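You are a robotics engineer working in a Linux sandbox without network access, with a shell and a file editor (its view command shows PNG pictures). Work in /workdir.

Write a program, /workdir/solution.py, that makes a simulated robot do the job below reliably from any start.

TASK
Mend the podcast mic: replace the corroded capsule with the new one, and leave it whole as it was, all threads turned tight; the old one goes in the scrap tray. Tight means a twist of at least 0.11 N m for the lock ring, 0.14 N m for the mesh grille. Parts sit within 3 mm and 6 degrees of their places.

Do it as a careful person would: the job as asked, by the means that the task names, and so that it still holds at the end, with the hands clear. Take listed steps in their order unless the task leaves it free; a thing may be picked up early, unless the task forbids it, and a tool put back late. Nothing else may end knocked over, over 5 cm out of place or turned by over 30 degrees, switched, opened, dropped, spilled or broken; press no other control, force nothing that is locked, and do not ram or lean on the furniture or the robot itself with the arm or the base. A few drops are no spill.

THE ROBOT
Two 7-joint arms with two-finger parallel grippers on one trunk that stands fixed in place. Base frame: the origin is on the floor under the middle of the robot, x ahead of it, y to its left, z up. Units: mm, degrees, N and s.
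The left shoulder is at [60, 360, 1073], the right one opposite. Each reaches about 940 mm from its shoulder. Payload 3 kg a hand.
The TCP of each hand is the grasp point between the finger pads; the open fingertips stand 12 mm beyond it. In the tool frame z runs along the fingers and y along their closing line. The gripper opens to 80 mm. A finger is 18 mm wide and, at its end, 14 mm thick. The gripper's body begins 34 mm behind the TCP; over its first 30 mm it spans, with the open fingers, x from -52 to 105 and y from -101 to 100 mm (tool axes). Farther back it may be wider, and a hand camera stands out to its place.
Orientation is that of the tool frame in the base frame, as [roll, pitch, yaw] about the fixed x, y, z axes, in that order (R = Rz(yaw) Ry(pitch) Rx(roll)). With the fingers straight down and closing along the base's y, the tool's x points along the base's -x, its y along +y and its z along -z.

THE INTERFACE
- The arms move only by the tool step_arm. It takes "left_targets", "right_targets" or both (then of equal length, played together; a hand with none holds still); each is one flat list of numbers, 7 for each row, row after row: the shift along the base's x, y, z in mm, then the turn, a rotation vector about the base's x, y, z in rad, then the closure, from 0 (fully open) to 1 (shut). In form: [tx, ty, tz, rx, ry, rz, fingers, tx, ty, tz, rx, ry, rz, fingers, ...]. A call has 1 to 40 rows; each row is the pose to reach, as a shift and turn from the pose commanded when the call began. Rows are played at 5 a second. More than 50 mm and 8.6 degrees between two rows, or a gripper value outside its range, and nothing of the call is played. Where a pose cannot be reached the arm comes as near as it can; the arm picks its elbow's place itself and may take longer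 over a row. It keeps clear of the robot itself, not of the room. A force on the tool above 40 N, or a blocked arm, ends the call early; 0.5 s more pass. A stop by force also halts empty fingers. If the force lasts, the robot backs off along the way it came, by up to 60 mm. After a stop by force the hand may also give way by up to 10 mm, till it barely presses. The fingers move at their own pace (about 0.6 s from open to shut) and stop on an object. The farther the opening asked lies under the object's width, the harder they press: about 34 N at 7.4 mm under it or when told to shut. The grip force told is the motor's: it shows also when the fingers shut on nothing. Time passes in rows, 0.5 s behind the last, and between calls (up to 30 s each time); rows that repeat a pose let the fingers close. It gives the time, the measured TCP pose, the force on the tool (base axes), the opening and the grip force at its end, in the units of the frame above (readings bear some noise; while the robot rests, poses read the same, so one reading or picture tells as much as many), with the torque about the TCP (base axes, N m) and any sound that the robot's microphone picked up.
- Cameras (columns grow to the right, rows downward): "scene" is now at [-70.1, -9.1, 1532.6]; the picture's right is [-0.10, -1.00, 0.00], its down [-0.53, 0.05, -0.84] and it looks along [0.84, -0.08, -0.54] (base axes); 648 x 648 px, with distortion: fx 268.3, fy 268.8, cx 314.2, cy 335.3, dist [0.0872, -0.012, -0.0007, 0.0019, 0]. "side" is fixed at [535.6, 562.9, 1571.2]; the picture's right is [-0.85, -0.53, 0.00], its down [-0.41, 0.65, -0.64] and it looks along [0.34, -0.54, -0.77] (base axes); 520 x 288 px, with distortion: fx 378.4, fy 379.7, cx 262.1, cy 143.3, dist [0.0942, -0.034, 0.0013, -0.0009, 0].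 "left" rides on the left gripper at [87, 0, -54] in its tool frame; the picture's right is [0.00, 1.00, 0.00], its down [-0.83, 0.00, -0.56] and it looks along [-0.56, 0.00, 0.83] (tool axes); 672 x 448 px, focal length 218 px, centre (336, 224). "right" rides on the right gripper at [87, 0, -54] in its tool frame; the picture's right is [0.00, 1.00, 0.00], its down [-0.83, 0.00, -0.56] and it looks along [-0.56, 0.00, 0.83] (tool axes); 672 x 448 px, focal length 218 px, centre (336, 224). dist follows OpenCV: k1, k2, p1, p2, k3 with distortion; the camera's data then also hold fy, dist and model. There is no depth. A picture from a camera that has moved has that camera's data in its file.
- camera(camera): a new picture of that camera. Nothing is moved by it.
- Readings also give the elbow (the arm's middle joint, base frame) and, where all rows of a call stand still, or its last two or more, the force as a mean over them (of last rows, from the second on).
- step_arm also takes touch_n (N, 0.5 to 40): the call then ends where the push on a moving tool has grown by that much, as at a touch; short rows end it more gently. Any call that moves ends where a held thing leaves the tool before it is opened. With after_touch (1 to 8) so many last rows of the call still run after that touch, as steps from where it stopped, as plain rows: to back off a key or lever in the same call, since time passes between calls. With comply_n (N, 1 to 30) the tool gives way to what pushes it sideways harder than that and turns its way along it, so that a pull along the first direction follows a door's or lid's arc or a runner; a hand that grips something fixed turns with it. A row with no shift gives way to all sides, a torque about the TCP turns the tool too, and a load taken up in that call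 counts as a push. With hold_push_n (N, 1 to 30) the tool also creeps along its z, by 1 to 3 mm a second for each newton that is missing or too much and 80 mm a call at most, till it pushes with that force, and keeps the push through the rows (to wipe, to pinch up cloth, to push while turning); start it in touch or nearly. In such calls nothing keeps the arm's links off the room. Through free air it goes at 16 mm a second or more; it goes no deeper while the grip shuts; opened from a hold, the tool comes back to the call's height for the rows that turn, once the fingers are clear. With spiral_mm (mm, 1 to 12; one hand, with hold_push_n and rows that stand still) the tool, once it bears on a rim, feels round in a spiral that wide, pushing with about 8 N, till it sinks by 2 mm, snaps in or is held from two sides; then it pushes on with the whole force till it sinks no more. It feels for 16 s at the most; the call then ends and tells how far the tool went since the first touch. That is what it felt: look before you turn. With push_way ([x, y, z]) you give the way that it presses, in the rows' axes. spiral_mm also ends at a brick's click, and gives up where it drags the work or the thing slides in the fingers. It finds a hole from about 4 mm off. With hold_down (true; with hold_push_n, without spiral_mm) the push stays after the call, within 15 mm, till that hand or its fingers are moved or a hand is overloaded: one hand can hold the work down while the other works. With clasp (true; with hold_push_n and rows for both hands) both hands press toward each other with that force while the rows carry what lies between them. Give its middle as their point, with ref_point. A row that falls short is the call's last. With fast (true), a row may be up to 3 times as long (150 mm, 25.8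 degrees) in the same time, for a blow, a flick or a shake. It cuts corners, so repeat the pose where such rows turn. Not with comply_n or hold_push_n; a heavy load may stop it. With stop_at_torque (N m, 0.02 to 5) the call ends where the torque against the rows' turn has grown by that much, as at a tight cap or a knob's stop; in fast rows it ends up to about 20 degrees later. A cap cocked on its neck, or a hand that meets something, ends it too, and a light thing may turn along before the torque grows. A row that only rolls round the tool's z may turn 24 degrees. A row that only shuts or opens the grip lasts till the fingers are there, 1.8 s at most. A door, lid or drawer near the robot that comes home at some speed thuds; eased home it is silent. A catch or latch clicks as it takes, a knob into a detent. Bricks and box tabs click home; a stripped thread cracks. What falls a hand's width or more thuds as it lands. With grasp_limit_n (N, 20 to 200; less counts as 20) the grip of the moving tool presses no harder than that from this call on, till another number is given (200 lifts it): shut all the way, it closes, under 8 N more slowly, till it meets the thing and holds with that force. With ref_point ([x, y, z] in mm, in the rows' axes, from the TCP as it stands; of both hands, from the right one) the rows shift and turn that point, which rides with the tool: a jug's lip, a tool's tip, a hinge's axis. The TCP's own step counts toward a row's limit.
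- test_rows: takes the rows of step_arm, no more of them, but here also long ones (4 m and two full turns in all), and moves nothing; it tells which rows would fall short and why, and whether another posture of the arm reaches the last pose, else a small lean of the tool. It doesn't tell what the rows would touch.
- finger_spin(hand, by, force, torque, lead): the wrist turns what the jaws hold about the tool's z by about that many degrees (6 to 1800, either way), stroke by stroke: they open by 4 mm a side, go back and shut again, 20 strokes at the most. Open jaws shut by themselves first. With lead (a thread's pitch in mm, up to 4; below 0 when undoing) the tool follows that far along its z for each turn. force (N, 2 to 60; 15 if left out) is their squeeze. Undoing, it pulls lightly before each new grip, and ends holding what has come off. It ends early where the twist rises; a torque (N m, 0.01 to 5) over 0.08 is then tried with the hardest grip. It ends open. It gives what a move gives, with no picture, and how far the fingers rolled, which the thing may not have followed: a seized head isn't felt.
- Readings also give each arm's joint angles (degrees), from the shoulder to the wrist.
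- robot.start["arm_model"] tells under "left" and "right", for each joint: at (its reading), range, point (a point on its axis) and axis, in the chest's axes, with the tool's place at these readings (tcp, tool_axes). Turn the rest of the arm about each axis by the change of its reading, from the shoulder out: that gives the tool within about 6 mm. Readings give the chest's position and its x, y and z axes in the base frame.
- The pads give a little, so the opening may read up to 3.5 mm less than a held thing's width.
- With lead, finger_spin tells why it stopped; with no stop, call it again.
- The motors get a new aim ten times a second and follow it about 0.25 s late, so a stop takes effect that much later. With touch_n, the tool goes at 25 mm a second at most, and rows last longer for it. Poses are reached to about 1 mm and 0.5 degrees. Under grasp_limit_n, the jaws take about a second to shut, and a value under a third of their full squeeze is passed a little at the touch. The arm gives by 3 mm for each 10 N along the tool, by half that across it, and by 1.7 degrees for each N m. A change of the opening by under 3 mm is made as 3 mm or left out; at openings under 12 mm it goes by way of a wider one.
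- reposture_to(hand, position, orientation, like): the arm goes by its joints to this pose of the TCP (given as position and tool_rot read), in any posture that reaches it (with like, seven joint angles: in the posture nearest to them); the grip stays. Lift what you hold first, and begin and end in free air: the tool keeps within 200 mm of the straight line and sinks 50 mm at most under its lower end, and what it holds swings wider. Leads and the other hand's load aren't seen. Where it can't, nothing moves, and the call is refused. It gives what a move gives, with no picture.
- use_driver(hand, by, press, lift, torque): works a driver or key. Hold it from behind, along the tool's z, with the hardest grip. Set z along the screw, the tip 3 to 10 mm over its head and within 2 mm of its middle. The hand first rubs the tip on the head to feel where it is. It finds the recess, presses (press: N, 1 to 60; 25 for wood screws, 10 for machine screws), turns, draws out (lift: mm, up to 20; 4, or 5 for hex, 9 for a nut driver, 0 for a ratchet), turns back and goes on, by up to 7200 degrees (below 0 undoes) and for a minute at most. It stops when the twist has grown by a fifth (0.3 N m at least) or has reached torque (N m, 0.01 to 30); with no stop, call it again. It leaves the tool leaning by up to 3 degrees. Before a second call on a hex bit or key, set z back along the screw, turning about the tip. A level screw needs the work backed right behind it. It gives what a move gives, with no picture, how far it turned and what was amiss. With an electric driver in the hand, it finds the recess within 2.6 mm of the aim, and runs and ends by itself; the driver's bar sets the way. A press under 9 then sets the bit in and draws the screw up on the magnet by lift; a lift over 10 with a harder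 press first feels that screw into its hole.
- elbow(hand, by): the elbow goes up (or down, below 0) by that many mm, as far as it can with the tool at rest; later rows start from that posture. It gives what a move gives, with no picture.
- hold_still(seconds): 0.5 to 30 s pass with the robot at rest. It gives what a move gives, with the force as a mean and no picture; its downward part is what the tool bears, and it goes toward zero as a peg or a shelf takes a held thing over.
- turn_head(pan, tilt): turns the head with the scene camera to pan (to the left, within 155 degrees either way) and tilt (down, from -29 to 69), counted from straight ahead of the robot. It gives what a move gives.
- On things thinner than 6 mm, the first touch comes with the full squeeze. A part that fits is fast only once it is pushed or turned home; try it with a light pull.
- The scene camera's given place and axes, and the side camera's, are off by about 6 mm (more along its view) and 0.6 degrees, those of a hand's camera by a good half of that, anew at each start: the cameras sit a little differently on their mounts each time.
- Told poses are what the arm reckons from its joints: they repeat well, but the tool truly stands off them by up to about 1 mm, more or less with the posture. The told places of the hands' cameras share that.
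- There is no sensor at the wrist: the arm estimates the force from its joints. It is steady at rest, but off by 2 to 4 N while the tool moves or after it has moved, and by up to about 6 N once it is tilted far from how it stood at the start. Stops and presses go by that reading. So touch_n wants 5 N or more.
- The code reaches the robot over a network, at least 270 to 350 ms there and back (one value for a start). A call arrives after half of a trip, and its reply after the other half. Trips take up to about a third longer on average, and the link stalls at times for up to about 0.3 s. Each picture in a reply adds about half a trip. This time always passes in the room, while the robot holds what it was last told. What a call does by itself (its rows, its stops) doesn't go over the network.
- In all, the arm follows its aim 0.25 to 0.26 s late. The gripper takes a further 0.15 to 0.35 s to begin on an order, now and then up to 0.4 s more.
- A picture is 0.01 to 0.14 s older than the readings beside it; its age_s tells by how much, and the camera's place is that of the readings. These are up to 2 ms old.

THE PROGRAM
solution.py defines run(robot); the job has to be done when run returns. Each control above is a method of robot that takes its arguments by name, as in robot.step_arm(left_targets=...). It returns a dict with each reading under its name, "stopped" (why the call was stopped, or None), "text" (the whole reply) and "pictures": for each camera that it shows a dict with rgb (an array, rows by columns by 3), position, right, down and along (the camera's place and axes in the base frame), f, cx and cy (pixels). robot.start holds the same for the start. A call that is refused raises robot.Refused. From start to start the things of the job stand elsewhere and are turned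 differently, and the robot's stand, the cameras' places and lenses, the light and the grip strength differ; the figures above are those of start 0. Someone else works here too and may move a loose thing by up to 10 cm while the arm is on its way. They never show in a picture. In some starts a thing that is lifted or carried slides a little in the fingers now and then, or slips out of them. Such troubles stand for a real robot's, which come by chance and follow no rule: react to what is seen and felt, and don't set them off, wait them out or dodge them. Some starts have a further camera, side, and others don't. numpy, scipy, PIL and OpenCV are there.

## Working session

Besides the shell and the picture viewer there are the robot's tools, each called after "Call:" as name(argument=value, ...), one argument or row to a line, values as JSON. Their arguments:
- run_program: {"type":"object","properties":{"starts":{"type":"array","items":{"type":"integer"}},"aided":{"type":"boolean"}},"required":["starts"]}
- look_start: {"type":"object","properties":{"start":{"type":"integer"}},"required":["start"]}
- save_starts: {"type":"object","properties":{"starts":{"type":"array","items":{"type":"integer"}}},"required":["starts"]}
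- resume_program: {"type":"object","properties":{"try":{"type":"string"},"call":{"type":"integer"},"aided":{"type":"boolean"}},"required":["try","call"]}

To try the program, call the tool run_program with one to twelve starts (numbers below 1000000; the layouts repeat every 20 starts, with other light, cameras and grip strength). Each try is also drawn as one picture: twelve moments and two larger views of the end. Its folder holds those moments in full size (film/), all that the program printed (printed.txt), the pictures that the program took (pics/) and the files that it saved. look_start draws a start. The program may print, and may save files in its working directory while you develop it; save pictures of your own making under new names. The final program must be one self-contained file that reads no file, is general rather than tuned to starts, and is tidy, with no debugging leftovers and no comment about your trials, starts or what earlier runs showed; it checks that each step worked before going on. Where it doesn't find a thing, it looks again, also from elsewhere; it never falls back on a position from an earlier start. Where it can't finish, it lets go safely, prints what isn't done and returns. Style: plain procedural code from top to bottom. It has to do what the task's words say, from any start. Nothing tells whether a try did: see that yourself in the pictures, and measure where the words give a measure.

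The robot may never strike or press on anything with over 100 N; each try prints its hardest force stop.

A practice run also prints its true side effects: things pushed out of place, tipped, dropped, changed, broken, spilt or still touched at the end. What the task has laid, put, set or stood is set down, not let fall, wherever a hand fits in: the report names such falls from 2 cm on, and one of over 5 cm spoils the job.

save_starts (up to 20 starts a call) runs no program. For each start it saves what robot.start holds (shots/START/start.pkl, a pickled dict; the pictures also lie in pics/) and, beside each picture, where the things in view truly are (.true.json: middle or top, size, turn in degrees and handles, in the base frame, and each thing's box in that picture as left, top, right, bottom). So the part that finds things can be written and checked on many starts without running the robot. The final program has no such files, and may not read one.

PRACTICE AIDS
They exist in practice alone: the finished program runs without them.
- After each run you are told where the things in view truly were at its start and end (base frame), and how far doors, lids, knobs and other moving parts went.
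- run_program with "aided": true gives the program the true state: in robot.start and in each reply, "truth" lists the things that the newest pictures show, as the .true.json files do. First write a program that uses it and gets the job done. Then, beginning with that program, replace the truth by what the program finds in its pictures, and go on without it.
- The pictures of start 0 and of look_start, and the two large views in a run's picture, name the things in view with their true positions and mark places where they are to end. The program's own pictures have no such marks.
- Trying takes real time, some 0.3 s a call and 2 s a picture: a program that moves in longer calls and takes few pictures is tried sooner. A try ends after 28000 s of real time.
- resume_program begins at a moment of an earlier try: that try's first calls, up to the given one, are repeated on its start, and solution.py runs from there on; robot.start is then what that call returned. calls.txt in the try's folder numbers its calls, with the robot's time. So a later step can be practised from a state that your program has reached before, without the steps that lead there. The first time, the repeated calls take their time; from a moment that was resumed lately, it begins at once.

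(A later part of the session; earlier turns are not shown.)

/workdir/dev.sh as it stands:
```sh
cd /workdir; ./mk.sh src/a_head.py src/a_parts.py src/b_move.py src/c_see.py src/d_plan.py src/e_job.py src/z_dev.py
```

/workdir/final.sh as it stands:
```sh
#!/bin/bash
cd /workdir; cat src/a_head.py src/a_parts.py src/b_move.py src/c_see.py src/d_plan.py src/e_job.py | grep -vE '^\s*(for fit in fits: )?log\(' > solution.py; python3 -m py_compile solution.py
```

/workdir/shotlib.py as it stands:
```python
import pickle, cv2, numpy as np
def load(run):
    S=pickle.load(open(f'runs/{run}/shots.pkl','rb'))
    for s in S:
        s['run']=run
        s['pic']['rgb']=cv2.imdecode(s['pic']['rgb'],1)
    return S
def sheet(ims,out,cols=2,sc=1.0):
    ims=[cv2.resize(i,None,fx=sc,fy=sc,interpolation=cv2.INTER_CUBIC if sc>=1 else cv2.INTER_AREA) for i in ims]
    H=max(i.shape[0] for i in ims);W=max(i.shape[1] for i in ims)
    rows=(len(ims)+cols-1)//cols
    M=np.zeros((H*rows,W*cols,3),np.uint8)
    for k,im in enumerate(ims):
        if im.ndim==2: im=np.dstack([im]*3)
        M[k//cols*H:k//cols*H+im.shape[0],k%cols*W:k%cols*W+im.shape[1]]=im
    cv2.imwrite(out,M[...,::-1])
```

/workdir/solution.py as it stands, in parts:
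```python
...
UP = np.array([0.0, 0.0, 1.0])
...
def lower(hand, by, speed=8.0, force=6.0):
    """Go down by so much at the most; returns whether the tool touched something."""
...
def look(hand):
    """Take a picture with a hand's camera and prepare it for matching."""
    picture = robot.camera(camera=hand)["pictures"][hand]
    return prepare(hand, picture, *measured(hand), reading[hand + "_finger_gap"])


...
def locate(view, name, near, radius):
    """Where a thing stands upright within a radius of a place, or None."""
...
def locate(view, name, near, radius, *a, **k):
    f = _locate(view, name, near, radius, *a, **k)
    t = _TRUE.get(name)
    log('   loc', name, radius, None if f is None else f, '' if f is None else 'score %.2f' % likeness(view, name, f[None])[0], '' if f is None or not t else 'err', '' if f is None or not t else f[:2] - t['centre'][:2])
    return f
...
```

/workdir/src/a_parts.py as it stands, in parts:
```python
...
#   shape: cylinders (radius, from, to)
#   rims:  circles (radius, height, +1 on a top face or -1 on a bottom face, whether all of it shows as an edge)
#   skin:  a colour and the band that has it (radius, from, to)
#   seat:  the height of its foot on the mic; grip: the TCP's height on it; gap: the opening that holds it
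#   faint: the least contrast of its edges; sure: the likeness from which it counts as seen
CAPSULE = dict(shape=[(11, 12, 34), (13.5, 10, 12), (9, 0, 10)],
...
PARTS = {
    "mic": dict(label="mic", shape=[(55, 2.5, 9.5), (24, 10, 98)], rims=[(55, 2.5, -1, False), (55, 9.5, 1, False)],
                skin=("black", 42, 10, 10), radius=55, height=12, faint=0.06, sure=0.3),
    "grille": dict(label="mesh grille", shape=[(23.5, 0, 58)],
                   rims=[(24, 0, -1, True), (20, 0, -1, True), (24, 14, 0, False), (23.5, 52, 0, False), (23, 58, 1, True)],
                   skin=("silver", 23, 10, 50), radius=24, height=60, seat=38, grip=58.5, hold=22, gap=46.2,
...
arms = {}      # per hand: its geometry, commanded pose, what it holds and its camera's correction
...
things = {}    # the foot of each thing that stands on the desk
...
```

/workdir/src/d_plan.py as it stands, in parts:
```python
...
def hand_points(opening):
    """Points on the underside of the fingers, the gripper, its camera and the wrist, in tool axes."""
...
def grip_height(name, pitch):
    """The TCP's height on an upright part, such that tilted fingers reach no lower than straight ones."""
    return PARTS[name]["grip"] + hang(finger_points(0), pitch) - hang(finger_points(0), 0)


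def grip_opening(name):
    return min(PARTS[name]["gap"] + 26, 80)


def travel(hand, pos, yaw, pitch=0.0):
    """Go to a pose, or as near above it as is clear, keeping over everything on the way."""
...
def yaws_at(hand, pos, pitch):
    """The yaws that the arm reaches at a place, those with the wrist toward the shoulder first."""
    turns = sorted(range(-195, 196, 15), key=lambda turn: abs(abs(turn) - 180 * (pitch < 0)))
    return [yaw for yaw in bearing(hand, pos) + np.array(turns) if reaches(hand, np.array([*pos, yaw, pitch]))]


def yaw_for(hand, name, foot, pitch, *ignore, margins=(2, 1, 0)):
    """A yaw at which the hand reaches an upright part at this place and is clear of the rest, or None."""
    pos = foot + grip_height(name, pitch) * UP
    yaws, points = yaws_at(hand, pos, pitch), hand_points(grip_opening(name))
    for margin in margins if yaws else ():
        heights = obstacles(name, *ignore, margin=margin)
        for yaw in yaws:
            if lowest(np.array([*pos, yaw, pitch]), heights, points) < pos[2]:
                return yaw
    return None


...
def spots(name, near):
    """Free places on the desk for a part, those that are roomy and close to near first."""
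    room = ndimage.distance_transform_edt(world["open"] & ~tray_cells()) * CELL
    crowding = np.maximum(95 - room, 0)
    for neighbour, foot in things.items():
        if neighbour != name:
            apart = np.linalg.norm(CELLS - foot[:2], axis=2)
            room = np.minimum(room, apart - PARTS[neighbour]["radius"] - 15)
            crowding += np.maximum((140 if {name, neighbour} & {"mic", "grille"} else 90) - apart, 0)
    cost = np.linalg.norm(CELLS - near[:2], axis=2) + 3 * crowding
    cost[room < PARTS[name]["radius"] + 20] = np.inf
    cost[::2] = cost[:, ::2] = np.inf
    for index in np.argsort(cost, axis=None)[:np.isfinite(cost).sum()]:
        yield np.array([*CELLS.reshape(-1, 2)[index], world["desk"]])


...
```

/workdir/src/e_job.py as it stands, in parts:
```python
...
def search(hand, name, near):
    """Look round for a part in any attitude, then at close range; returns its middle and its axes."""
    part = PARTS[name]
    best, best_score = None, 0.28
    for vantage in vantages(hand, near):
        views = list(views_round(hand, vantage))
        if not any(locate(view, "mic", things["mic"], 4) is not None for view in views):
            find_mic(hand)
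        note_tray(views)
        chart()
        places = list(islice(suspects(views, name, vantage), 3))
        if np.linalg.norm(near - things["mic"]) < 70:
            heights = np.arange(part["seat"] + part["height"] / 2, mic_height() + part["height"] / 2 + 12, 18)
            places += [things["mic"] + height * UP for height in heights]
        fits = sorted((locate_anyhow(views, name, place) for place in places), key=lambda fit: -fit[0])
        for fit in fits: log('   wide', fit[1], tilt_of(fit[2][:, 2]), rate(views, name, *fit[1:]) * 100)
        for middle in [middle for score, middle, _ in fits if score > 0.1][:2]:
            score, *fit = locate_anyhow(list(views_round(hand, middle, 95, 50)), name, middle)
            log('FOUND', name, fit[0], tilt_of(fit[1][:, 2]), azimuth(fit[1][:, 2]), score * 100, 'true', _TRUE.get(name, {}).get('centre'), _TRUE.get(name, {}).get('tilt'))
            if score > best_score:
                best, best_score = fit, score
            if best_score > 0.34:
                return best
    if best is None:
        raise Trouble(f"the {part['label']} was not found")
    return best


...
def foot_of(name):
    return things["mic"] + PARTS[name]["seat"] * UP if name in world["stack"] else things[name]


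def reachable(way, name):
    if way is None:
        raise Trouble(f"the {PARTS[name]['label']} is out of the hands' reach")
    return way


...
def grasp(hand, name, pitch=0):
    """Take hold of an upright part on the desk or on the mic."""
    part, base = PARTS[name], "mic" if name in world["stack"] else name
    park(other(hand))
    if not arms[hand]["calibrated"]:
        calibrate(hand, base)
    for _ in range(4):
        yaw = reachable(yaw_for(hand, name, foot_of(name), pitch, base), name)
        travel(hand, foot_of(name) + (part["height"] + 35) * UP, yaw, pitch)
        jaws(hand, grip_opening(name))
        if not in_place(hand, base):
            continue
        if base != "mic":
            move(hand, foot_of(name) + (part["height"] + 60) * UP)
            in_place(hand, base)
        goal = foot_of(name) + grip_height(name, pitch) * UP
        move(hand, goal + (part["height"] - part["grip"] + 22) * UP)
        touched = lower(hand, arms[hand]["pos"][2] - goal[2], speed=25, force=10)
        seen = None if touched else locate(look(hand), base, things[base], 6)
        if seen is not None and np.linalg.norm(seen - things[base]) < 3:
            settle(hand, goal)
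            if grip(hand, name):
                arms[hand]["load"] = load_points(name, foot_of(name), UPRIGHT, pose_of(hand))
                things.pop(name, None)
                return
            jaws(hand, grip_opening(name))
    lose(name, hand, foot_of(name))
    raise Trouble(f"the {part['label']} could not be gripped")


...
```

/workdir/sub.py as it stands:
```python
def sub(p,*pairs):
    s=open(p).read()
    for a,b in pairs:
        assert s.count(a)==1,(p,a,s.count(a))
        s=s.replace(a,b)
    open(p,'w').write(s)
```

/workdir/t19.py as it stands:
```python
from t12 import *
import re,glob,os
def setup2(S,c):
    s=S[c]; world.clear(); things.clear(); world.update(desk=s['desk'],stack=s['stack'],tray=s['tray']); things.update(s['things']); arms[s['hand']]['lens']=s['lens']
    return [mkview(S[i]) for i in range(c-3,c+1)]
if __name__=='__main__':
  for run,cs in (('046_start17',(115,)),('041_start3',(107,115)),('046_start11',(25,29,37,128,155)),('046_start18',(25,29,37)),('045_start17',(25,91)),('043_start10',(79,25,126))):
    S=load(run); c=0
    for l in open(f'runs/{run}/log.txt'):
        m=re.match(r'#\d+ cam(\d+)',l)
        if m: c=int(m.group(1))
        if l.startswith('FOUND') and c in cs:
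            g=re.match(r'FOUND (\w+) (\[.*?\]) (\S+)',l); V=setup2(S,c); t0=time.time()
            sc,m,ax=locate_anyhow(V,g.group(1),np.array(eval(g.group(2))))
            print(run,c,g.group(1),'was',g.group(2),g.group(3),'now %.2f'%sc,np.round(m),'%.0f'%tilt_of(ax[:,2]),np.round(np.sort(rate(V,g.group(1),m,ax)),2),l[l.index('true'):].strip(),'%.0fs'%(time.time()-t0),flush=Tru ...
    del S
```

```bash
cd /workdir && grep -n "FOUND\|TROUBLE\|STOP\|DROP" runs/046_start11/log.txt | cut -c1-220 | head -70; cat LL
```

```text
16:#15 42.7 lower<feel_desk<get_ready l [655.0, 155.0, 753.1] [179.9, 0.0, 160.9] F [-0.5, 1.0, 1.6] Mz 0.1 gap 20.0 e1247 j 6 106 5 {'touch_n': 6.0} ["STOP 14 (left hand): the force on the tool changed by as much as was
63:FOUND new [871.6, 62.3, 757.3] 2.7 9.6 53.3 true [873.0, 64.0, 757.0] 0
88:DROP grille 6 11 ['carry', 'put_aside', 'advance'] [694.3, 32.6, 871.4]
90:TROUBLE the mesh grille slipped out of the fingers
115:FOUND grille [680.2, -2.1, 764.8] 89.6 -108.9 35.4 true [682.0, -2.0, 764.0] 90
127:FOUND grille [700.4, -3.5, 764.7] 133.9 -22.7 21.2 true [682.0, -2.0, 764.0] 90
150:FOUND grille [680.1, -2.2, 764.6] 89.4 -108.9 37.6 true [682.0, -2.0, 764.0] 90
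167:#134 491.6 lower<set_down<turn_up r [645.4, -25.5, 794.0] [179.8, -59.7, -45.0] F [-3.9, -0.7, 1.8] Mz 0.4 gap 47.0 e1195 j -30 94 -49 {'touch_n': 6.0} ["STOP 14 (right hand): the force on the tool changed by as much
200:FOUND grille [642.7, -24.0, 769.8] 0.8 -172.8 51.1 true [645.0, -24.0, 770.0] 0
218:DROP liner 3 10 ['carry', 'put_aside', 'advance'] [738.2, 122.6, 863.9]
220:TROUBLE the pop liner slipped out of the fingers
242:FOUND liner [664.7, 197.6, 758.0] 92.5 -65.9 60.2 true [667.0, 197.0, 759.0] 90
253:#205 698.4 lower<set_down<turn_up l [665.3, 194.9, 758.9] [180.0, 3.0, -105.5] F [2.1, 1.8, 0.8] Mz 0.0 gap 36.0 e1248 j 15 106 107 {'touch_n': 6.0} ["STOP 13 (left hand): the force on the tool changed by as much as 
280:FOUND liner [669.3, 192.1, 758.6] 90.7 74.2 60.2 true [671.0, 192.0, 759.0] 90
294:#241 786.7 lower<set_down<turn_up l [675.4, 234.8, 760.0] [179.6, -56.9, 78.8] F [2.2, 1.5, -0.8] Mz 0.1 gap 36.2 e1185 j 24 90 -32 {'touch_n': 6.0} ["STOP 15 (left hand): the force on the tool changed by as much as 
320:FOUND liner [676.7, 234.4, 752.1] 0.2 8.5 67.6 true [678.0, 234.0, 754.0] 0
343:DROP ring 5 10 ['carry', 'put_aside', 'advance'] [766.3, 158.9, 836.9]
345:TROUBLE the lock ring slipped out of the fingers
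369:FOUND ring [760.2, 168.4, 747.6] 0.4 -48.1 71.1 true [761.0, 169.0, 747.0] 0
386:DROP old 2 11 ['carry', 'scrap', 'advance'] [777.2, 31.9, 851.7]
388:TROUBLE the corroded capsule slipped out of the fingers
411:FOUND old [740.1, -6.3, 753.6] 96.1 73.4 49.1 true [741.0, -6.0, 753.0] 97
423:#346 1164.5 lower<set_down<turn_up l [765.7, 265.1, 757.1] [179.8, -6.0, 67.4] F [1.2, 1.4, 1.7] Mz 0.1 gap 20.6 e1191 j 10 84 -90 {'touch_n': 6.0} ["STOP 13 (left hand): the force on the tool changed by as much as w
451:FOUND old [757.3, 261.9, 753.3] 99.1 65.2 57.8 true [758.0, 263.0, 753.0] 97
462:#379 1260.3 lower<set_down<turn_up l [655.3, 154.2, 769.4] [179.8, -60.0, 56.1] F [1.3, 2.0, -1.7] Mz 0.0 gap 20.9 e1221 j -9 101 -36 {'touch_n': 6.0} ["STOP 20 (left hand): the force on the tool changed by as much a
490:FOUND old [653.0, 151.7, 757.3] 0.4 22.0 59.7 true [654.0, 152.0, 757.0] 0
535:#435 1407.3 lower<set_down<scrap r [799.6, -84.2, 772.0] [179.7, 0.2, -159.4] F [-1.1, -0.9, 4.1] Mz 0.2 gap 21.2 e1096 j -2 48 -1 {'touch_n': 6.0} ["STOP 8 (right hand): the force on the tool changed by as much as w
550:TROUBLE the new capsule is not standing where it was
572:FOUND new [805.4, -9.2, 757.6] 2.0 54.4 52.9 true [807.0, -8.0, 757.0] 0
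588:#480 1517.7 lower<grasp<fit r [807.9, -7.6, 781.7] [-179.7, 15.4, -124.8] F [-0.8, 1.3, 4.6] Mz 0.2 gap 48.1 e1099 j 5 51 -35 {'touch_n': 10} ["STOP 6 (right hand): the force on the tool changed by as much as was ask
598:#488 1527.2 lower<grasp<fit r [808.8, -7.8, 781.6] [-179.6, 15.6, -124.8] F [-0.8, 0.6, 5.3] Mz -0.1 gap 48.1 e1098 j 5 51 -35 {'touch_n': 10} ["STOP 6 (right hand): the force on the tool changed by as much as was as
608:#496 1536.6 lower<grasp<fit r [808.5, -7.9, 781.8] [-179.8, 15.4, -125.0] F [-3.3, 2.1, 4.2] Mz -0.2 gap 48.1 e1097 j 6 51 -35 {'touch_n': 10} ["STOP 6 (right hand): the force on the tool changed by as much as was as
618:#504 1546.0 lower<grasp<fit r [808.5, -7.8, 781.8] [-179.7, 15.5, -125.1] F [-0.8, 0.2, 4.5] Mz 0.2 gap 48.1 e1099 j 6 51 -34 {'touch_n': 10} ["STOP 6 (right hand): the force on the tool changed by as much as was ask
619:TROUBLE the new capsule could not be gripped
641:FOUND new [807.3, -9.1, 756.8] 4.4 -43.5 52.7 true [807.0, -8.0, 757.0] 0
655:#534 1614.5 travel<carry<put_aside r [807.3, -8.3, 806.0] [179.7, 15.3, -125.0] F [-1.6, 1.1, 1.5] Mz -0.1 gap 0.0 e1116 j 6 54 -34  ['STOP 7 (right hand): the held thing left the tool; M']
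656:TROUBLE the new capsule slipped out of the fingers
677:FOUND new [726.2, -38.3, 752.4] 94.8 109.9 49.0 true [726.0, -38.0, 753.0] 97
689:TROUBLE the new capsule lies where it cannot be taken up
710:FOUND new [726.2, -38.3, 752.7] 94.4 109.3 49.7 true [726.0, -38.0, 753.0] 97
726:#596 1741.4 lower<set_down<turn_up r [575.1, 84.9, 757.9] [179.9, -30.1, -109.1] F [-3.5, -2.4, 1.5] Mz 0.1 gap 21.2 e1108 j -12 53 -26 {'touch_n': 6.0} ["STOP 13 (right hand): the force on the tool changed by as muc
752:FOUND new [578.3, 89.6, 752.3] 96.6 -110.4 52.1 true [578.0, 91.0, 753.0] 97
771:#637 1849.4 lower<set_down<turn_up l [635.3, 155.6, 768.0] [-179.8, -60.1, 55.3] F [0.5, 2.6, -1.9] Mz -0.1 gap 20.9 e1169 j 131 109 -53 {'touch_n': 6.0} ["STOP 11 (left hand): the force on the tool changed by as muc
802:FOUND new [635.3, 153.0, 757.2] 1.6 30.1 53.7 true [635.0, 154.0, 757.0] 0
828:#687 1968.0 lower<seat<fit l [766.6, 75.2, 822.9] [-179.9, -0.2, 157.9] F [1.8, 1.0, 1.2] Mz -0.0 gap 21.2 e1143 j 136 64 -17 {'touch_n': 5} ["STOP 18 (left hand): the force on the tool changed by as much as was aske
830:#688 1977.7 seat<fit l [767.5, 75.0, 813.5] [180.0, 0.0, 158.2] F [0.5, 1.0, 3.1] Mz -0.1 gap 21.2 e1136 j 136 64 -17 {'hold_push_n': 6, 'spiral_mm': 3} ['the left tool went since the first touch: [0.1, -0.1, 0.0]', 
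832:#690 1980.6 lower<seat<fit l [767.6, 74.7, 813.4] [179.9, 0.0, 158.2] F [0.7, 1.4, 0.9] Mz -0.2 gap 21.2 e1135 j 136 64 -17 {'touch_n': 5} ["STOP 5 (left hand): the force on the tool changed by as much as was asked; 
860:#711 2018.3 lower<seat<fit l [767.4, 74.4, 806.2] [179.8, 0.1, 157.8] F [1.7, 1.4, 1.1] Mz -0.1 gap 36.2 e1125 j 131 63 -19 {'touch_n': 5} ["STOP 15 (left hand): the force on the tool changed by as much as was asked;
906:#748 2167.2 lower<seat<fit l [766.8, 74.8, 820.6] [-179.7, 0.0, 158.4] F [1.3, 0.2, 2.1] Mz -0.0 gap 36.8 e1102 j 114 63 -23 {'touch_n': 5} ["STOP 11 (left hand): the force on the tool changed by as much as was asked
935:#770 2209.0 lower<seat<fit l [766.6, 75.1, 839.0] [179.9, 0.0, 158.1] F [1.6, 0.6, 1.4] Mz -0.1 gap 46.7 e1112 j 114 63 -23 {'touch_n': 5} ["STOP 10 (left hand): the force on the tool changed by as much as was asked;
#!/usr/bin/env python3
# compact log: LL run [regex to keep] [from call] [to call]
import sys,re,glob
d=sorted(glob.glob(f'/workdir/runs/{sys.argv[1]}*'))[-1]
pat=sys.argv[2] if len(sys.argv)>2 else '.'
a=int(sys.argv[3]) if len(sys.argv)>3 else 0; b=int(sys.argv[4]) if len(sys.argv)>4 else 1e9
n=0
for l in open(d+'/log.txt'):
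    m=re.match(r'#(\d+) ',l)
    if m: n=int(m.group(1))
    if not a<=n<=b or not re.search(pat,l): continue
    l=l.rstrip().replace(', ',',')
    m=re.match(r'#(\d+) [\d.]+ (\S*) (\w) (\S+) \[(\S+),(\S+),(\S+)\] F (\S+) Mz (\S+) gap (\S+) \S+ j (\S+) (\S+) (\S+) (.*)',l)
    if m:
        g=m.groups(); ex=re.sub(r'\{.*?\}','',g[13]); ex=re.sub(r' \(\w+ hand\): the force on the tool changed.*','t',ex)
        l=f"#{g[0]} {'<'.join(x[:7] for x in g[1].split('<')[:2])} {g[2]}{g[3]} y{float(g[6]):.0f} F{g[7]} M{g[8]} g{g[9]} {ex.strip()[:90]}"
    print(l.replace('.0,',',').replace('.0]',']')[:210])
```

```bash
cd /workdir && cat > /tmp/ed.py <<'EOF'
from sub import sub
sub('src/d_plan.py',
('''def yaw_for(hand, name, foot, pitch, *ignore, margins=(2, 1, 0)):
    """A yaw at which the hand reaches an upright part at this place and is clear of the rest, or None."""
    pos = foot + grip_height(name, pitch) * UP
    yaws, points = yaws_at(hand, pos, pitch), hand_points(grip_opening(name))
''','''def yaw_for(hand, name, foot, pitch, *ignore, margins=(4, 2, 1, 0), avoid=()):
    """A yaw at which the hand reaches an upright part at this place and is clear of the rest, or None."""
    pos, points = foot + grip_height(name, pitch) * UP, hand_points(grip_opening(name))
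    yaws = [yaw for yaw in yaws_at(hand, pos, pitch) if all(abs(yaw - bad) > 25 for bad in avoid)]
'''),
('''    cost[room < PARTS[name]["radius"] + 20] = np.inf''','''    cost[room < PARTS[name]["radius"] + 28] = np.inf'''))
sub('src/e_job.py',
('''    for _ in range(4):
        yaw = reachable(yaw_for(hand, name, foot_of(name), pitch, base), name)
        travel(hand, foot_of(name) + (part["height"] + 35) * UP, yaw, pitch)
''','''    blocked = []
    for _ in range(4):
        yaw = yaw_for(hand, name, foot_of(name), pitch, base, avoid=blocked)
        if yaw is None:
            break
        travel(hand, foot_of(name) + (part["height"] + 35) * UP, yaw, pitch)
'''),
('''        touched = lower(hand, arms[hand]["pos"][2] - goal[2], speed=25, force=10)
        seen = None if touched else locate(look(hand), base, things[base], 6)
''','''        if lower(hand, arms[hand]["pos"][2] - goal[2], speed=25, force=10):
            blocked.append(yaw)
            continue
        seen = locate(look(hand), base, things[base], 6)
'''))
sub('src/a_parts.py',
('''#   rims:  circles (radius, height, +1 on a top face or -1 on a bottom face, whether all of it shows as an edge)
''','''#   rims:  circles (radius, height, face: +1 top, -1 bottom, 0 side, whether all of it shows as an edge)
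'''),
('''#   seat:  the height of its foot on the mic; grip: the TCP's height on it; gap: the opening that holds it
''','''#   seat:  the height of its foot on the mic; gap: the opening that holds it
#   grip:  the TCP's height on it where it stands; hold: the TCP's distance above its middle where it lies
'''))
EOF
python3 /tmp/ed.py; ./dev.sh; ./final.sh; grep -n "log(" solution.py; ./dev.sh; timeout 500 python3 t19.py
```

```text
280:    red, _, blue = np.moveaxis(np.log((rgb + 0.05) / (rgb[..., 1:2] + 0.05)), 2, 0)
046_start17 115 new was [689.7, 105.0, 788.8] 43.4 now 0.00 [690. 105. 789.] 0 [0.11 0.11 0.14 0.3 ] true [886.0, 96.0, 753.0] 97 2s
041_start3 107 new was [675.1, 34.4, 792.7] 112.5 now 0.21 [681.  38. 795.] 95 [0.14 0.22 0.24 0.25] true [760.0, 182.0, 757.0] 0 3s
041_start3 115 new was [677.8, 37.8, 791.2] 116.7 now 0.16 [685.  34. 798.] 109 [0.   0.16 0.16 0.33] true [760.0, 182.0, 757.0] 0 2s
046_start11 25 grille was [680.2, -2.1, 764.8] 89.6 now 0.35 [680.  -2. 765.] 90 [0.33 0.35 0.35 0.38] true [682.0, -2.0, 764.0] 90 10s
046_start11 29 grille was [700.4, -3.5, 764.7] 133.9 now 0.21 [695.  -2. 770.] 131 [0.15 0.2  0.21 0.28] true [682.0, -2.0, 764.0] 90 8s
046_start11 37 grille was [680.1, -2.2, 764.6] 89.4 now 0.35 [680.  -2. 764.] 91 [0.3  0.36 0.36 0.37] true [682.0, -2.0, 764.0] 90 8s
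046_start11 128 new was [805.4, -9.2, 757.6] 2.0 now 0.52 [805.  -9. 758.] 2 [0.45 0.53 0.53 0.55] true [807.0, -8.0, 757.0] 0 9s
046_start11 155 new was [726.2, -38.3, 752.4] 94.8 now 0.45 [726. -38. 752.] 95 [0.38 0.41 0.49 0.52] true [726.0, -38.0, 753.0] 97 6s
046_start18 25 grille was [977.9, 313.1, 778.5] 57.7 now 0.26 [978. 313. 779.] 57 [0.03 0.22 0.29 0.5 ] true [-488.0, 145.0, 24.0] 90 17s
046_start18 29 grille was [986.7, 255.6, 766.3] 40.3 now 0.27 [981. 252. 775.] 58 [0.06 0.26 0.3  0.47] true [-488.0, 145.0, 24.0] 90 10s
046_start18 37 grille was [981.4, 252.7, 776.0] 58.8 now 0.28 [981. 252. 776.] 59 [0.09 0.26 0.3  0.46] true [-488.0, 145.0, 24.0] 90 16s
045_start17 25 grille was [686.5, 105.2, 811.8] 1.2 now 0.54 [686. 105. 812.] 1 [0.51 0.51 0.55 0.6 ] true [686.0, 105.0, 811.0] 0 10s
045_start17 91 old was [525.9, 89.9, 734.8] 122.2 now 0.00 [526.  90. 735.] 0 [0.   0.06 0.06 0.1 ] true [620.0, -303.0, 13.0] 97 0s
043_start10 25 grille was [717.0, 199.4, 772.4] 72.5 now 0.43 [717. 199. 772.] 73 [0.39 0.42 0.43 0.46] true [717.0, 200.0, 771.0] 73 12s
043_start10 79 ring was [777.2, 224.2, 799.5] 1.2 now 0.45 [777. 224. 799.] 1 [0.4  0.42 0.44 0.52] true [777.0, 224.0, 798.0] 0 6s
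043_start10 126 new was [705.5, 274.5, 752.8] 97.0 now 0.45 [705. 274. 753.] 98 [0.42 0.45 0.46 0.47] true [705.0, 275.0, 753.0] 97 9s
```

```bash
cd /workdir && python3 - <<'EOF'
from sub import sub
sub('src/e_job.py',("best, best_score = None, 0.28","best, best_score = None, 0.29"),("best_score > 0.34","best_score > 0.33"))
EOF
./dev.sh
```

```text
(no output)
```

Call:
run_program(
  starts=[22,23,24,25,28,29,30,31],
  aided=true,
)

```text
start 22: the program ran to its end; ended at 955 s after 302 calls; force stops 0; side effects: none; picture: runs/047_start22/film.png
truly, at the start (base frame, mm): podcast mic middle [759.0, 85.0, 768.0], turned -73.0 degrees; new capsule middle [884.0, 78.0, 757.0], turned 177.0 degrees; pop liner middle [759.0, 85.0, 816.0], turned -73.0 degrees; lock ring middle [759.0, 85.0, 795.0], turned -73.0 degrees; mesh grille middle [759.0, 85.0, 808.0], turned -73.0 degrees; pod scrap top [810.0, -80.0, 744.0], turned -90.0 degrees; pink keycap middle [700.0, 412.0, 746.0], turned -90.0 degrees; cream keycap middle [675.0, 460.0, 746.0], turned -90.0 degrees; cream keycap middle [750.0, 412.0, 746.0], turned -90.0 degrees; pink keycap middle [725.0, 460.0, 746.0], turned -90.0 degrees; cream keycap middle [775.0, 460.0, 746.0], turned -90.0 degrees; cream keycap middle [800.0, 412.0, 746.0], turned -90.0 degrees; black knob middle [670.0, 565.0, 748.0], turned -90.0 degrees; scrap tray middle [810.0, -80.0, 754.0], turned -90.0 degrees; teal keycap middle [825.0, 460.0, 746.0], turned -90.0 degrees; black knob middle [670.0, 620.0, 748.0], turned -90.0 degrees
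truly, at the end (base frame, mm): podcast mic middle [759.0, 87.0, 768.0], turned -80.0 degrees; new capsule middle [759.0, 87.0, 803.0], turned 165.0 degrees; pop liner middle [760.0, 87.0, 816.0], turned -85.0 degrees; lock ring middle [759.0, 87.0, 795.0], turned -54.0 degrees; mesh grille middle [759.0, 87.0, 808.0], turned -74.0 degrees; corroded capsule middle [810.0, -77.0, 761.0], turned -83.0 degrees; pod scrap top [810.0, -80.0, 744.0], turned -90.0 degrees; cream keycap middle [675.0, 460.0, 746.0], turned -90.0 degrees; black knob middle [670.0, 565.0, 748.0], turned -90.0 degrees; pink keycap middle [700.0, 412.0, 746.0], turned -90.0 degrees; pink keycap middle [725.0, 460.0, 746.0], turned -90.0 degrees; black knob middle [670.0, 620.0, 748.0], turned -90.0 degrees; cream keycap middle [750.0, 412.0, 746.0], turned -90.0 degrees; cream keycap middle [775.0, 460.0, 746.0], turned -90.0 degrees
The mic is mended.

start 23: the program ran to its end; ended at 98 s after 64 calls; force stops 0; side effects: none; picture: runs/047_start23/film.png
truly, at the start (base frame, mm): podcast mic middle [678.0, 38.0, 768.0], turned -70.0 degrees; new capsule middle [760.0, 182.0, 757.0], turned 155.0 degrees; pop liner middle [678.0, 38.0, 816.0], turned -70.0 degrees; lock ring middle [678.0, 38.0, 795.0], turned -70.0 degrees; mesh grille middle [678.0, 38.0, 808.0], turned -70.0 degrees; pod scrap top [810.0, -130.0, 744.0], turned -90.0 degrees; pink keycap middle [700.0, 362.0, 746.0], turned -90.0 degrees; cream keycap middle [675.0, 410.0, 746.0], turned -90.0 degrees; cream keycap middle [750.0, 362.0, 746.0], turned -90.0 degrees; pink keycap middle [725.0, 410.0, 746.0], turned -90.0 degrees; scrap tray middle [810.0, -130.0, 754.0], turned -90.0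 degrees; cream keycap middle [800.0, 362.0, 746.0], turned -90.0 degrees; cream keycap middle [775.0, 410.0, 746.0], turned -90.0 degrees; black knob middle [670.0, 515.0, 748.0], turned -90.0 degrees; teal keycap middle [825.0, 410.0, 746.0], turned -90.0 degrees; black knob middle [670.0, 570.0, 748.0], turned -90.0 degrees
truly, at the end (base frame, mm): podcast mic middle [678.0, 38.0, 768.0], turned -70.0 degrees; new capsule middle [760.0, 182.0, 757.0], turned 155.0 degrees; pop liner middle [678.0, 38.0, 816.0], turned -70.0 degrees; lock ring middle [678.0, 38.0, 795.0], turned -70.0 degrees; mesh grille middle [678.0, 38.0, 808.0], turned -70.0 degrees; pod scrap top [810.0, -130.0, 744.0], turned -90.0 degrees; scrap tray middle [810.0, -130.0, 754.0], turned -90.0 degrees; pink keycap middle [700.0, 362.0, 746.0], turned -90.0 degrees; cream keycap middle [750.0, 362.0, 746.0], turned -90.0 degrees; cream keycap middle [675.0, 410.0, 746.0], turned -90.0 degrees; cream keycap middle [800.0, 362.0, 746.0], turned -90.0 degrees; pink keycap middle [725.0, 410.0, 746.0], turned -90.0 degrees; cream keycap middle [775.0, 410.0, 746.0], turned -90.0 degrees; teal keycap middle [825.0, 410.0, 746.0], turned -90.0 degrees; microphone leaflet middle [1000.0, 79.0, 873.0], turned -94.0 degrees; black knob middle [670.0, 515.0, 748.0], turned -90.0 degrees
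Setback: the mic and the scrap tray were not both found
Setback: the mic and the scrap tray were not both found
Setback: the mic and the scrap tray were not both found
Setback: the mic and the scrap tray were not both found
Not done: the corroded capsule is not in the scrap tray; the new capsule is not fitted; the lock ring is not fitted; the pop liner is not fitted; the mesh grille is not fitted

start 24: the program ran to its end; ended at 888 s after 261 calls; force stops 0; side effects: none; picture: runs/047_start24/film.png
truly, at the start (base frame, mm): podcast mic middle [764.0, 191.0, 768.0], turned -101.0 degrees; new capsule middle [787.0, 62.0, 757.0], turned -7.0 degrees; pop liner middle [764.0, 191.0, 816.0], turned -101.0 degrees; lock ring middle [764.0, 191.0, 795.0], turned -101.0 degrees; mesh grille middle [764.0, 191.0, 808.0], turned -101.0 degrees; pod scrap top [810.0, -30.0, 744.0], turned -90.0 degrees; pink keycap middle [700.0, 462.0, 746.0], turned -90.0 degrees; cream keycap middle [675.0, 510.0, 746.0], turned -90.0 degrees; cream keycap middle [750.0, 462.0, 746.0], turned -90.0 degrees; pink keycap middle [725.0, 510.0, 746.0], turned -90.0 degrees
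truly, at the end (base frame, mm): podcast mic middle [763.0, 192.0, 768.0], turned -101.0 degrees; new capsule middle [763.0, 192.0, 803.0], turned -74.0 degrees; pop liner middle [764.0, 192.0, 816.0], turned -100.0 degrees; lock ring middle [763.0, 192.0, 795.0], turned -104.0 degrees; mesh grille middle [763.0, 192.0, 808.0], turned -101.0 degrees; corroded capsule middle [811.0, -33.0, 761.0], turned -115.0 degrees; pod scrap top [811.0, -30.0, 744.0], turned -90.0 degrees; cream keycap middle [675.0, 510.0, 746.0], turned -90.0 degrees; pink keycap middle [700.0, 462.0, 746.0], turned -90.0 degrees; black knob middle [670.0, 615.0, 748.0], turned -90.0 degrees; pink keycap middle [725.0, 510.0, 746.0], turned -90.0 degrees; cream keycap middle [750.0, 462.0, 746.0], turned -90.0 degrees; black knob middle [670.0, 670.0, 748.0], turned -90.0 degrees; cream keycap middle [775.0, 510.0, 746.0], turned -90.0 degrees; cream keycap middle [800.0, 462.0, 746.0], turned -90.0 degrees
The mic is mended.

start 25: the program ran to its end; ended at 964 s after 285 calls; force stops 0; side effects: none; picture: runs/047_start25/film.png
truly, at the start (base frame, mm): podcast mic middle [731.0, 110.0, 768.0], turned -45.0 degrees; new capsule middle [810.0, 275.0, 757.0], turned 118.0 degrees; pop liner middle [731.0, 110.0, 816.0], turned -45.0 degrees; lock ring middle [731.0, 110.0, 795.0], turned -45.0 degrees; mesh grille middle [731.0, 110.0, 808.0], turned -45.0 degrees; pod scrap top [810.0, -80.0, 744.0], turned -90.0 degrees; pink keycap middle [700.0, 412.0, 746.0], turned -90.0 degrees; cream keycap middle [675.0, 460.0, 746.0], turned -90.0 degrees; scrap tray middle [810.0, -80.0, 754.0], turned -90.0 degrees; cream keycap middle [750.0, 412.0, 746.0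], turned -90.0 degrees; pink keycap middle [725.0, 460.0, 746.0], turned -90.0 degrees
truly, at the end (base frame, mm): podcast mic middle [729.0, 110.0, 768.0], turned -50.0 degrees; new capsule middle [729.0, 110.0, 803.0], turned -125.0 degrees; pop liner middle [730.0, 110.0, 816.0], turned -46.0 degrees; lock ring middle [729.0, 110.0, 795.0], turned -61.0 degrees; mesh grille middle [729.0, 110.0, 808.0], turned -40.0 degrees; corroded capsule middle [811.0, -80.0, 761.0], turned -60.0 degrees; pod scrap top [810.0, -80.0, 744.0], turned -90.0 degrees; cream keycap middle [675.0, 460.0, 746.0], turned -90.0 degrees; black knob middle [670.0, 565.0, 748.0], turned -90.0 degrees; pink keycap middle [700.0, 412.0, 746.0], turned -90.0 degrees; pink keycap middle [725.0, 460.0, 746.0], turned -90.0 degrees; black knob middle [670.0, 620.0, 748.0], turned -90.0 degrees; cream keycap middle [750.0, 412.0, 746.0], turned -90.0 degrees; cream keycap middle [775.0, 460.0, 746.0], turned -90.0 degrees
The mic is mended.

start 28: the program ran to its end; ended at 1243 s after 389 calls; force stops 0; side effects: none; picture: runs/047_start28/film.png
truly, at the start (base frame, mm): podcast mic middle [779.0, 46.0, 768.0], turned -103.0 degrees; new capsule middle [608.0, 51.0, 757.0], turned -13.0 degrees; pop liner middle [779.0, 46.0, 816.0], turned -103.0 degrees; lock ring middle [779.0, 46.0, 795.0], turned -103.0 degrees; mesh grille middle [779.0, 46.0, 808.0], turned -103.0 degrees; pod scrap top [810.0, -130.0, 744.0], turned -90.0 degrees; scrap tray middle [810.0, -130.0, 754.0], turned -90.0 degrees; pink keycap middle [700.0, 362.0, 746.0], turned -90.0 degrees; cream keycap middle [675.0, 410.0, 746.0], turned -90.0 degrees
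truly, at the end (base frame, mm): podcast mic middle [774.0, 54.0, 768.0], turned -107.0 degrees; new capsule middle [774.0, 54.0, 803.0], turned -56.0 degrees; pop liner middle [773.0, 53.0, 816.0], turned -89.0 degrees; lock ring middle [774.0, 54.0, 795.0], turned -102.0 degrees; mesh grille middle [774.0, 54.0, 808.0], turned -99.0 degrees; corroded capsule middle [811.0, -132.0, 761.0], turned -114.0 degrees; pod scrap top [811.0, -130.0, 744.0], turned -90.0 degrees; cream keycap middle [675.0, 410.0, 746.0], turned -90.0 degrees; black knob middle [670.0, 515.0, 748.0], turned -90.0 degrees; black knob middle [670.0, 570.0, 748.0], turned -90.0 degrees; pink keycap middle [700.0, 362.0, 746.0], turned -90.0 degrees; pink keycap middle [725.0, 410.0, 746.0], turned -90.0 degrees; cream keycap middle [750.0, 362.0, 746.0], turned -90.0 degrees; cream keycap middle [775.0, 410.0, 746.0], turned -90.0 degrees
Setback: the lock ring slipped out of the fingers
Setback: the lock ring does not go onto the mic
Setback: the mesh grille does not go onto the mic
The mic is mended.

start 29: the program ran to its end; ended at 1033 s after 323 calls; force stops 0; side effects: none; picture: runs/047_start29/film.png
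truly, at the start (base frame, mm): podcast mic middle [746.0, 3.0, 768.0], turned -68.0 degrees; new capsule middle [666.0, 191.0, 757.0], turned -140.0 degrees; pop liner middle [746.0, 3.0, 816.0], turned -68.0 degrees; lock ring middle [746.0, 3.0, 795.0], turned -68.0 degrees; mesh grille middle [746.0, 3.0, 808.0], turned -68.0 degrees; pod scrap top [810.0, -180.0, 744.0], turned -90.0 degrees; pink keycap middle [700.0, 312.0, 746.0], turned -90.0 degrees; cream keycap middle [675.0, 360.0, 746.0], turned -90.0 degrees; cream keycap middle [750.0, 312.0, 746.0], turned -90.0 degrees; pink keycap middle [725.0, 360.0, 746.0], turned -90.0 degrees; scrap tray middle [810.0, -180.0, 754.0], turned -90.0 degrees; black knob middle [670.0, 465.0, 748.0], turned -90.0 degrees
truly, at the end (base frame, mm): podcast mic middle [745.0, 3.0, 768.0], turned -74.0 degrees; new capsule middle [745.0, 3.0, 803.0], turned -174.0 degrees; pop liner middle [746.0, 3.0, 816.0], turned -71.0 degrees; lock ring middle [745.0, 3.0, 795.0], turned -146.0 degrees; mesh grille middle [745.0, 3.0, 808.0], turned -75.0 degrees; corroded capsule middle [813.0, -180.0, 761.0], turned -84.0 degrees; pod scrap top [810.0, -180.0, 744.0], turned -90.0 degrees; black knob middle [670.0, 465.0, 748.0], turned -90.0 degrees; black knob middle [670.0, 520.0, 748.0], turned -90.0 degrees; cream keycap middle [675.0, 360.0, 746.0], turned -90.0 degrees; pink keycap middle [700.0, 312.0, 746.0], turned -90.0 degrees; pink keycap middle [725.0, 360.0, 746.0], turned -90.0 degrees; cream keycap middle [750.0, 312.0, 746.0], turned -90.0 degrees; keypad base middle [760.0, 565.0, 757.0], turned -90.0 degrees; cream keycap middle [775.0, 360.0, 746.0], turned -90.0 degrees
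Setback: the lock ring slipped out of the fingers
The mic is mended.

start 30: the program ran to its end; ended at 902 s after 282 calls; force stops 0; side effects: none; picture: runs/047_start30/film.png
truly, at the start (base frame, mm): podcast mic middle [777.0, 224.0, 768.0], turned -80.0 degrees; new capsule middle [810.0, 114.0, 757.0], turned -175.0 degrees; pop liner middle [777.0, 224.0, 816.0], turned -80.0 degrees; lock ring middle [777.0, 224.0, 795.0], turned -80.0 degrees; mesh grille middle [777.0, 224.0, 808.0], turned -80.0 degrees; pod scrap top [756.0, -4.0, 744.0], turned 120.0 degrees; cream keycap middle [675.0, 460.0, 746.0], turned -90.0 degrees; pink keycap middle [700.0, 412.0, 746.0], turned -90.0 degrees; black knob middle [670.0, 565.0, 748.0], turned -90.0 degrees; pink keycap middle [725.0, 460.0, 746.0], turned -90.0 degrees; cream keycap middle [750.0, 412.0, 746.0], turned -90.0 degrees; black knob middle [670.0, 620.0, 748.0], turned -90.0 degrees; scrap tray middle [756.0, -4.0, 754.0], turned 120.0 degrees; cream keycap middle [775.0, 460.0, 746.0], turned -90.0 degrees; cream keycap middle [800.0, 412.0, 746.0], turned -90.0 degrees; teal keycap middle [825.0, 460.0, 746.0], turned -90.0 degrees
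truly, at the end (base frame, mm): podcast mic middle [775.0, 224.0, 768.0], turned -88.0 degrees; new capsule middle [774.0, 224.0, 803.0], turned 155.0 degrees; pop liner middle [774.0, 225.0, 816.0], turned -81.0 degrees; lock ring middle [775.0, 224.0, 795.0], turned -91.0 degrees; mesh grille middle [774.0, 224.0, 808.0], turned -85.0 degrees; corroded capsule middle [756.0, -5.0, 761.0], turned -97.0 degrees; pod scrap top [756.0, -4.0, 744.0], turned 120.0 degrees; cream keycap middle [675.0, 460.0, 746.0], turned -90.0 degrees; black knob middle [670.0, 565.0, 748.0], turned -90.0 degrees; pink keycap middle [700.0, 412.0, 746.0], turned -90.0 degrees; pink keycap middle [725.0, 460.0, 746.0], turned -90.0 degrees; black knob middle [670.0, 620.0, 748.0], turned -90.0 degrees; cream keycap middle [750.0, 412.0, 746.0], turned -90.0 degrees; cream keycap middle [775.0, 460.0, 746.0], turned -90.0 degrees
The mic is mended.

start 31: the program ran to its end; ended at 1068 s after 334 calls; force stops 0; side effects: none; picture: runs/047_start31/film.png
truly, at the start (base frame, mm): podcast mic middle [769.0, 74.0, 768.0], turned -76.0 degrees; new capsule middle [873.0, 64.0, 757.0], turned -11.0 degrees; pop liner middle [769.0, 74.0, 816.0], turned -76.0 degrees; lock ring middle [769.0, 74.0, 795.0], turned -76.0 degrees; mesh grille middle [769.0, 74.0, 808.0], turned -76.0 degrees; pod scrap top [810.0, -80.0, 744.0], turned -90.0 degrees; pink keycap middle [700.0, 412.0, 746.0], turned -90.0 degrees; cream keycap middle [675.0, 460.0, 746.0], turned -90.0 degrees; cream keycap middle [750.0, 412.0, 746.0], turned -90.0 degrees; pink keycap middle [725.0, 460.0, 746.0], turned -90.0 degrees; cream keycap middle [800.0, 412.0, 746.0], turned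 -90.0 degrees; cream keycap middle [775.0, 460.0, 746.0], turned -90.0 degrees; teal keycap middle [825.0, 460.0, 746.0], turned -90.0 degrees; black knob middle [670.0, 565.0, 748.0], turned -90.0 degrees; black knob middle [670.0, 620.0, 748.0], turned -90.0 degrees; scrap tray middle [810.0, -80.0, 754.0], turned -90.0 degrees
truly, at the end (base frame, mm): podcast mic middle [768.0, 74.0, 768.0], turned -82.0 degrees; new capsule middle [768.0, 74.0, 803.0], turned -19.0 degrees; pop liner middle [768.0, 74.0, 816.0], turned -75.0 degrees; lock ring middle [768.0, 74.0, 795.0], turned -77.0 degrees; mesh grille middle [768.0, 74.0, 808.0], turned -106.0 degrees; corroded capsule middle [812.0, -79.0, 761.0], turned -86.0 degrees; pod scrap top [810.0, -80.0, 744.0], turned -90.0 degrees; cream keycap middle [675.0, 460.0, 746.0], turned -90.0 degrees; black knob middle [670.0, 565.0, 748.0], turned -90.0 degrees; pink keycap middle [700.0, 412.0, 746.0], turned -90.0 degrees; pink keycap middle [725.0, 460.0, 746.0], turned -90.0 degrees; black knob middle [670.0, 620.0, 748.0], turned -90.0 degrees; cream keycap middle [750.0, 412.0, 746.0], turned -90.0 degrees; cream keycap middle [775.0, 460.0, 746.0], turned -90.0 degrees
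Setback: the mesh grille is not standing where it was
The mic is mended.
```

```bash
cd /workdir && cat vt.py; head -30 runs/047_start23/log.txt | cut -c1-200; ls runs/047_start23 runs/047_start23/pics | head -30
```

```text
# offline harness: loads the vision source
import numpy as np, cv2, pickle, sys, time
from shotlib import *
for f in ('a_head','a_parts','b_move','c_see','d_plan'): exec(open(f'src/{f}.py').read())
for h in HANDS: arms[h]=dict(lens=np.zeros(6))
NAMES={'podcast mic': 'mic', 'new capsule': 'new', 'corroded capsule': 'old', 'pop liner': 'liner', 'lock ring': 'ring', 'mesh grille': 'grille', 'scrap tray': 'tray'}
def mkview(s):
    v=prepare(s['hand'],s['pic'],np.array(s['pos'],float),Rotation.from_euler('xyz',s['rot'],degrees=True),s['gap'])
    v['truth']={NAMES[t['name']]:t for t in (s['truth'] or []) if t['name'] in NAMES}; v['raw']=s['pic']['rgb']; return v
def tfoot(v,n):
    t=v['truth'][n]; return np.array([*t['centre'][:2],t['foot_top_z'][0]],float)
def overlay(v,items,box=None,sc=4):
    im=v['raw']
    ats=[]
    for n,foot,rot in items:
        _,at,nr,sh,us=projected(v,n,foot[None],rot,2.0); ats.append(at[0][us[0]])
    A=np.concatenate(ats)
    if box is None:
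        c=(A.min(0)+A.max(0))/2; w=max(np.ptp(A,axis=0).max()/2+12,25); box=[int(c[0]-w),int(c[1]-w),int(2*w)]
    x0,y0,w=box; S=320; k=S/w
    M=np.array([[k,0,-k*(x0-.5)-.5],[0,k,-k*(y0-.5)-.5]])
    o=cv2.warpAffine(im,M,(S,S),flags=cv2.INTER_CUBIC)
    for p in A@M[:,:2].T+M[:,2]: cv2.circle(o,(int(p[0]*8),int(p[1]*8)),6,(255,0,255),-1,cv2.LINE_AA,3)
    return o[::-1,::-1].copy()

def real_arms(start=0):
    global robot
    class R: pass
    robot=R(); robot.start=pickle.load(open(f'shots/{start}/start.pkl','rb')); set_up_arms()
def mapimg(sc=3):
    im=np.zeros(CELLS.shape[:2]+(3,),np.uint8)
    im[world['open']]=(200,200,200); h=obstacles()-world['desk']
    im[...,0]=np.where(h>0,np.clip(80+h,0,255),im[...,0]); im[h>0,1]=np.where(world['open'][h>0],120,0); im[h>0,2]=0
    return cv2.resize(im[::-1,::-1],None,fx=sc,fy=sc,interpolation=cv2.INTER_NEAREST)
#1 1.4 survey<get_ready l [600.2, 172.4, 979.7] [-179.9, 14.8, -179.9] F [0.0, 1.5, 1.0] Mz -0.1 gap 80.0 e1379 j 7 130 28  
#2 2.8 survey<get_ready r [599.8, -187.3, 980.4] [-179.9, 14.9, -179.8] F [0.9, -2.4, 0.7] Mz 0.3 gap 80.0 e1380 j 7 131 26  
#3 cam0 l survey<get_ready 
#4 cam1 r survey<get_ready 
#5 20.0 survey<get_ready l [539.6, 302.7, 980.0] [-180.0, 15.2, 179.8] F [1.3, -0.3, 1.8] Mz 0.0 gap 80.0 e1398 j 0 148 10  
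#6 21.6 survey<get_ready r [539.8, -57.7, 979.7] [-179.8, 15.0, 180.0] F [1.3, -1.8, 1.5] Mz 0.2 gap 80.0 e1379 j 13 130 46  
#7 cam2 l survey<get_ready 
#8 cam3 r survey<get_ready 
#9 25.3 survey<get_ready r [539.9, -317.1, 980.5] [179.9, 15.0, -179.9] F [-0.2, -0.6, 1.2] Mz 0.2 gap 80.0 e1397 j -2 148 8  
#10 27.6 survey<get_ready l [539.8, 42.1, 980.2] [179.7, 15.1, 179.9] F [1.0, 1.5, 1.3] Mz -0.1 gap 80.0 e1377 j 17 128 49  
#11 cam4 l survey<get_ready 
#12 cam5 r survey<get_ready 
#13 30.9 survey<get_ready l [650.0, 172.9, 980.6] [179.9, 15.0, 179.8] F [-0.1, -0.8, 1.1] Mz -0.0 gap 80.0 e1364 j 11 121 27  
#14 32.8 survey<get_ready r [650.5, -187.0, 980.4] [-179.9, 14.9, -180.0] F [0.1, -2.6, 0.8] Mz 0.3 gap 80.0 e1364 j 3 121 24  
#15 cam6 l survey<get_ready 
#16 cam7 r survey<get_ready 
TROUBLE the mic and the scrap tray were not both found
#17 35.4 survey<get_ready l [599.3, 172.0, 979.9] [179.9, 15.2, 179.9] F [2.4, 0.7, 1.3] Mz 0.0 gap 80.0 e1380 j 12 131 29  
#18 36.7 survey<get_ready r [600.2, -187.7, 980.4] [-180.0, 15.1, 180.0] F [1.3, -2.0, -0.7] Mz 0.2 gap 80.0 e1382 j 3 132 26  
#19 cam8 l survey<get_ready 
#20 cam9 r survey<get_ready 
#21 39.8 survey<get_ready l [539.1, 303.3, 979.5] [180.0, 15.2, 179.9] F [1.0, -1.1, 2.0] Mz 0.0 gap 80.0 e1397 j 4 148 9  
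#22 41.5 survey<get_ready r [539.7, -57.3, 980.1] [-179.8, 15.0, 180.0] F [2.0, -2.9, -0.2] Mz 0.2 gap 80.0 e1379 j 9 130 46  
#23 cam10 l survey<get_ready 
#24 cam11 r survey<get_ready 
#25 45.1 survey<get_ready r [539.7, -317.7, 979.6] [179.8, 15.0, -179.9] F [1.0, -0.5, -0.3] Mz 0.2 gap 80.0 e1398 j -6 148 8  
#26 47.4 survey<get_ready l [539.4, 41.8, 980.1] [179.7, 15.1, 179.9] F [0.7, 1.5, -0.2] Mz -0.1 gap 80.0 e1377 j 21 128 49  
#27 cam12 l survey<get_ready 
#28 cam13 r survey<get_ready 
#29 50.7 survey<get_ready l [649.8, 172.7, 980.3] [179.9, 15.0, 179.8] F [-0.5, -0.1, 0.6] Mz 0.0 gap 80.0 e1364 j 15 121 28  
runs/047_start23:
calls.txt
film
film.png
log.txt
pics
printed.txt
shots.pkl
solution.py
state.pkl

runs/047_start23/pics:
000_left.json
000_left.png
000_right.json
000_right.png
000_scene.json
000_scene.png
000_side.json
000_side.png
003_left.json
003_left.png
004_right.json
004_right.png
008_left.json
008_left.png
009_right.json
009_right.png
013_left.json
013_left.png
```

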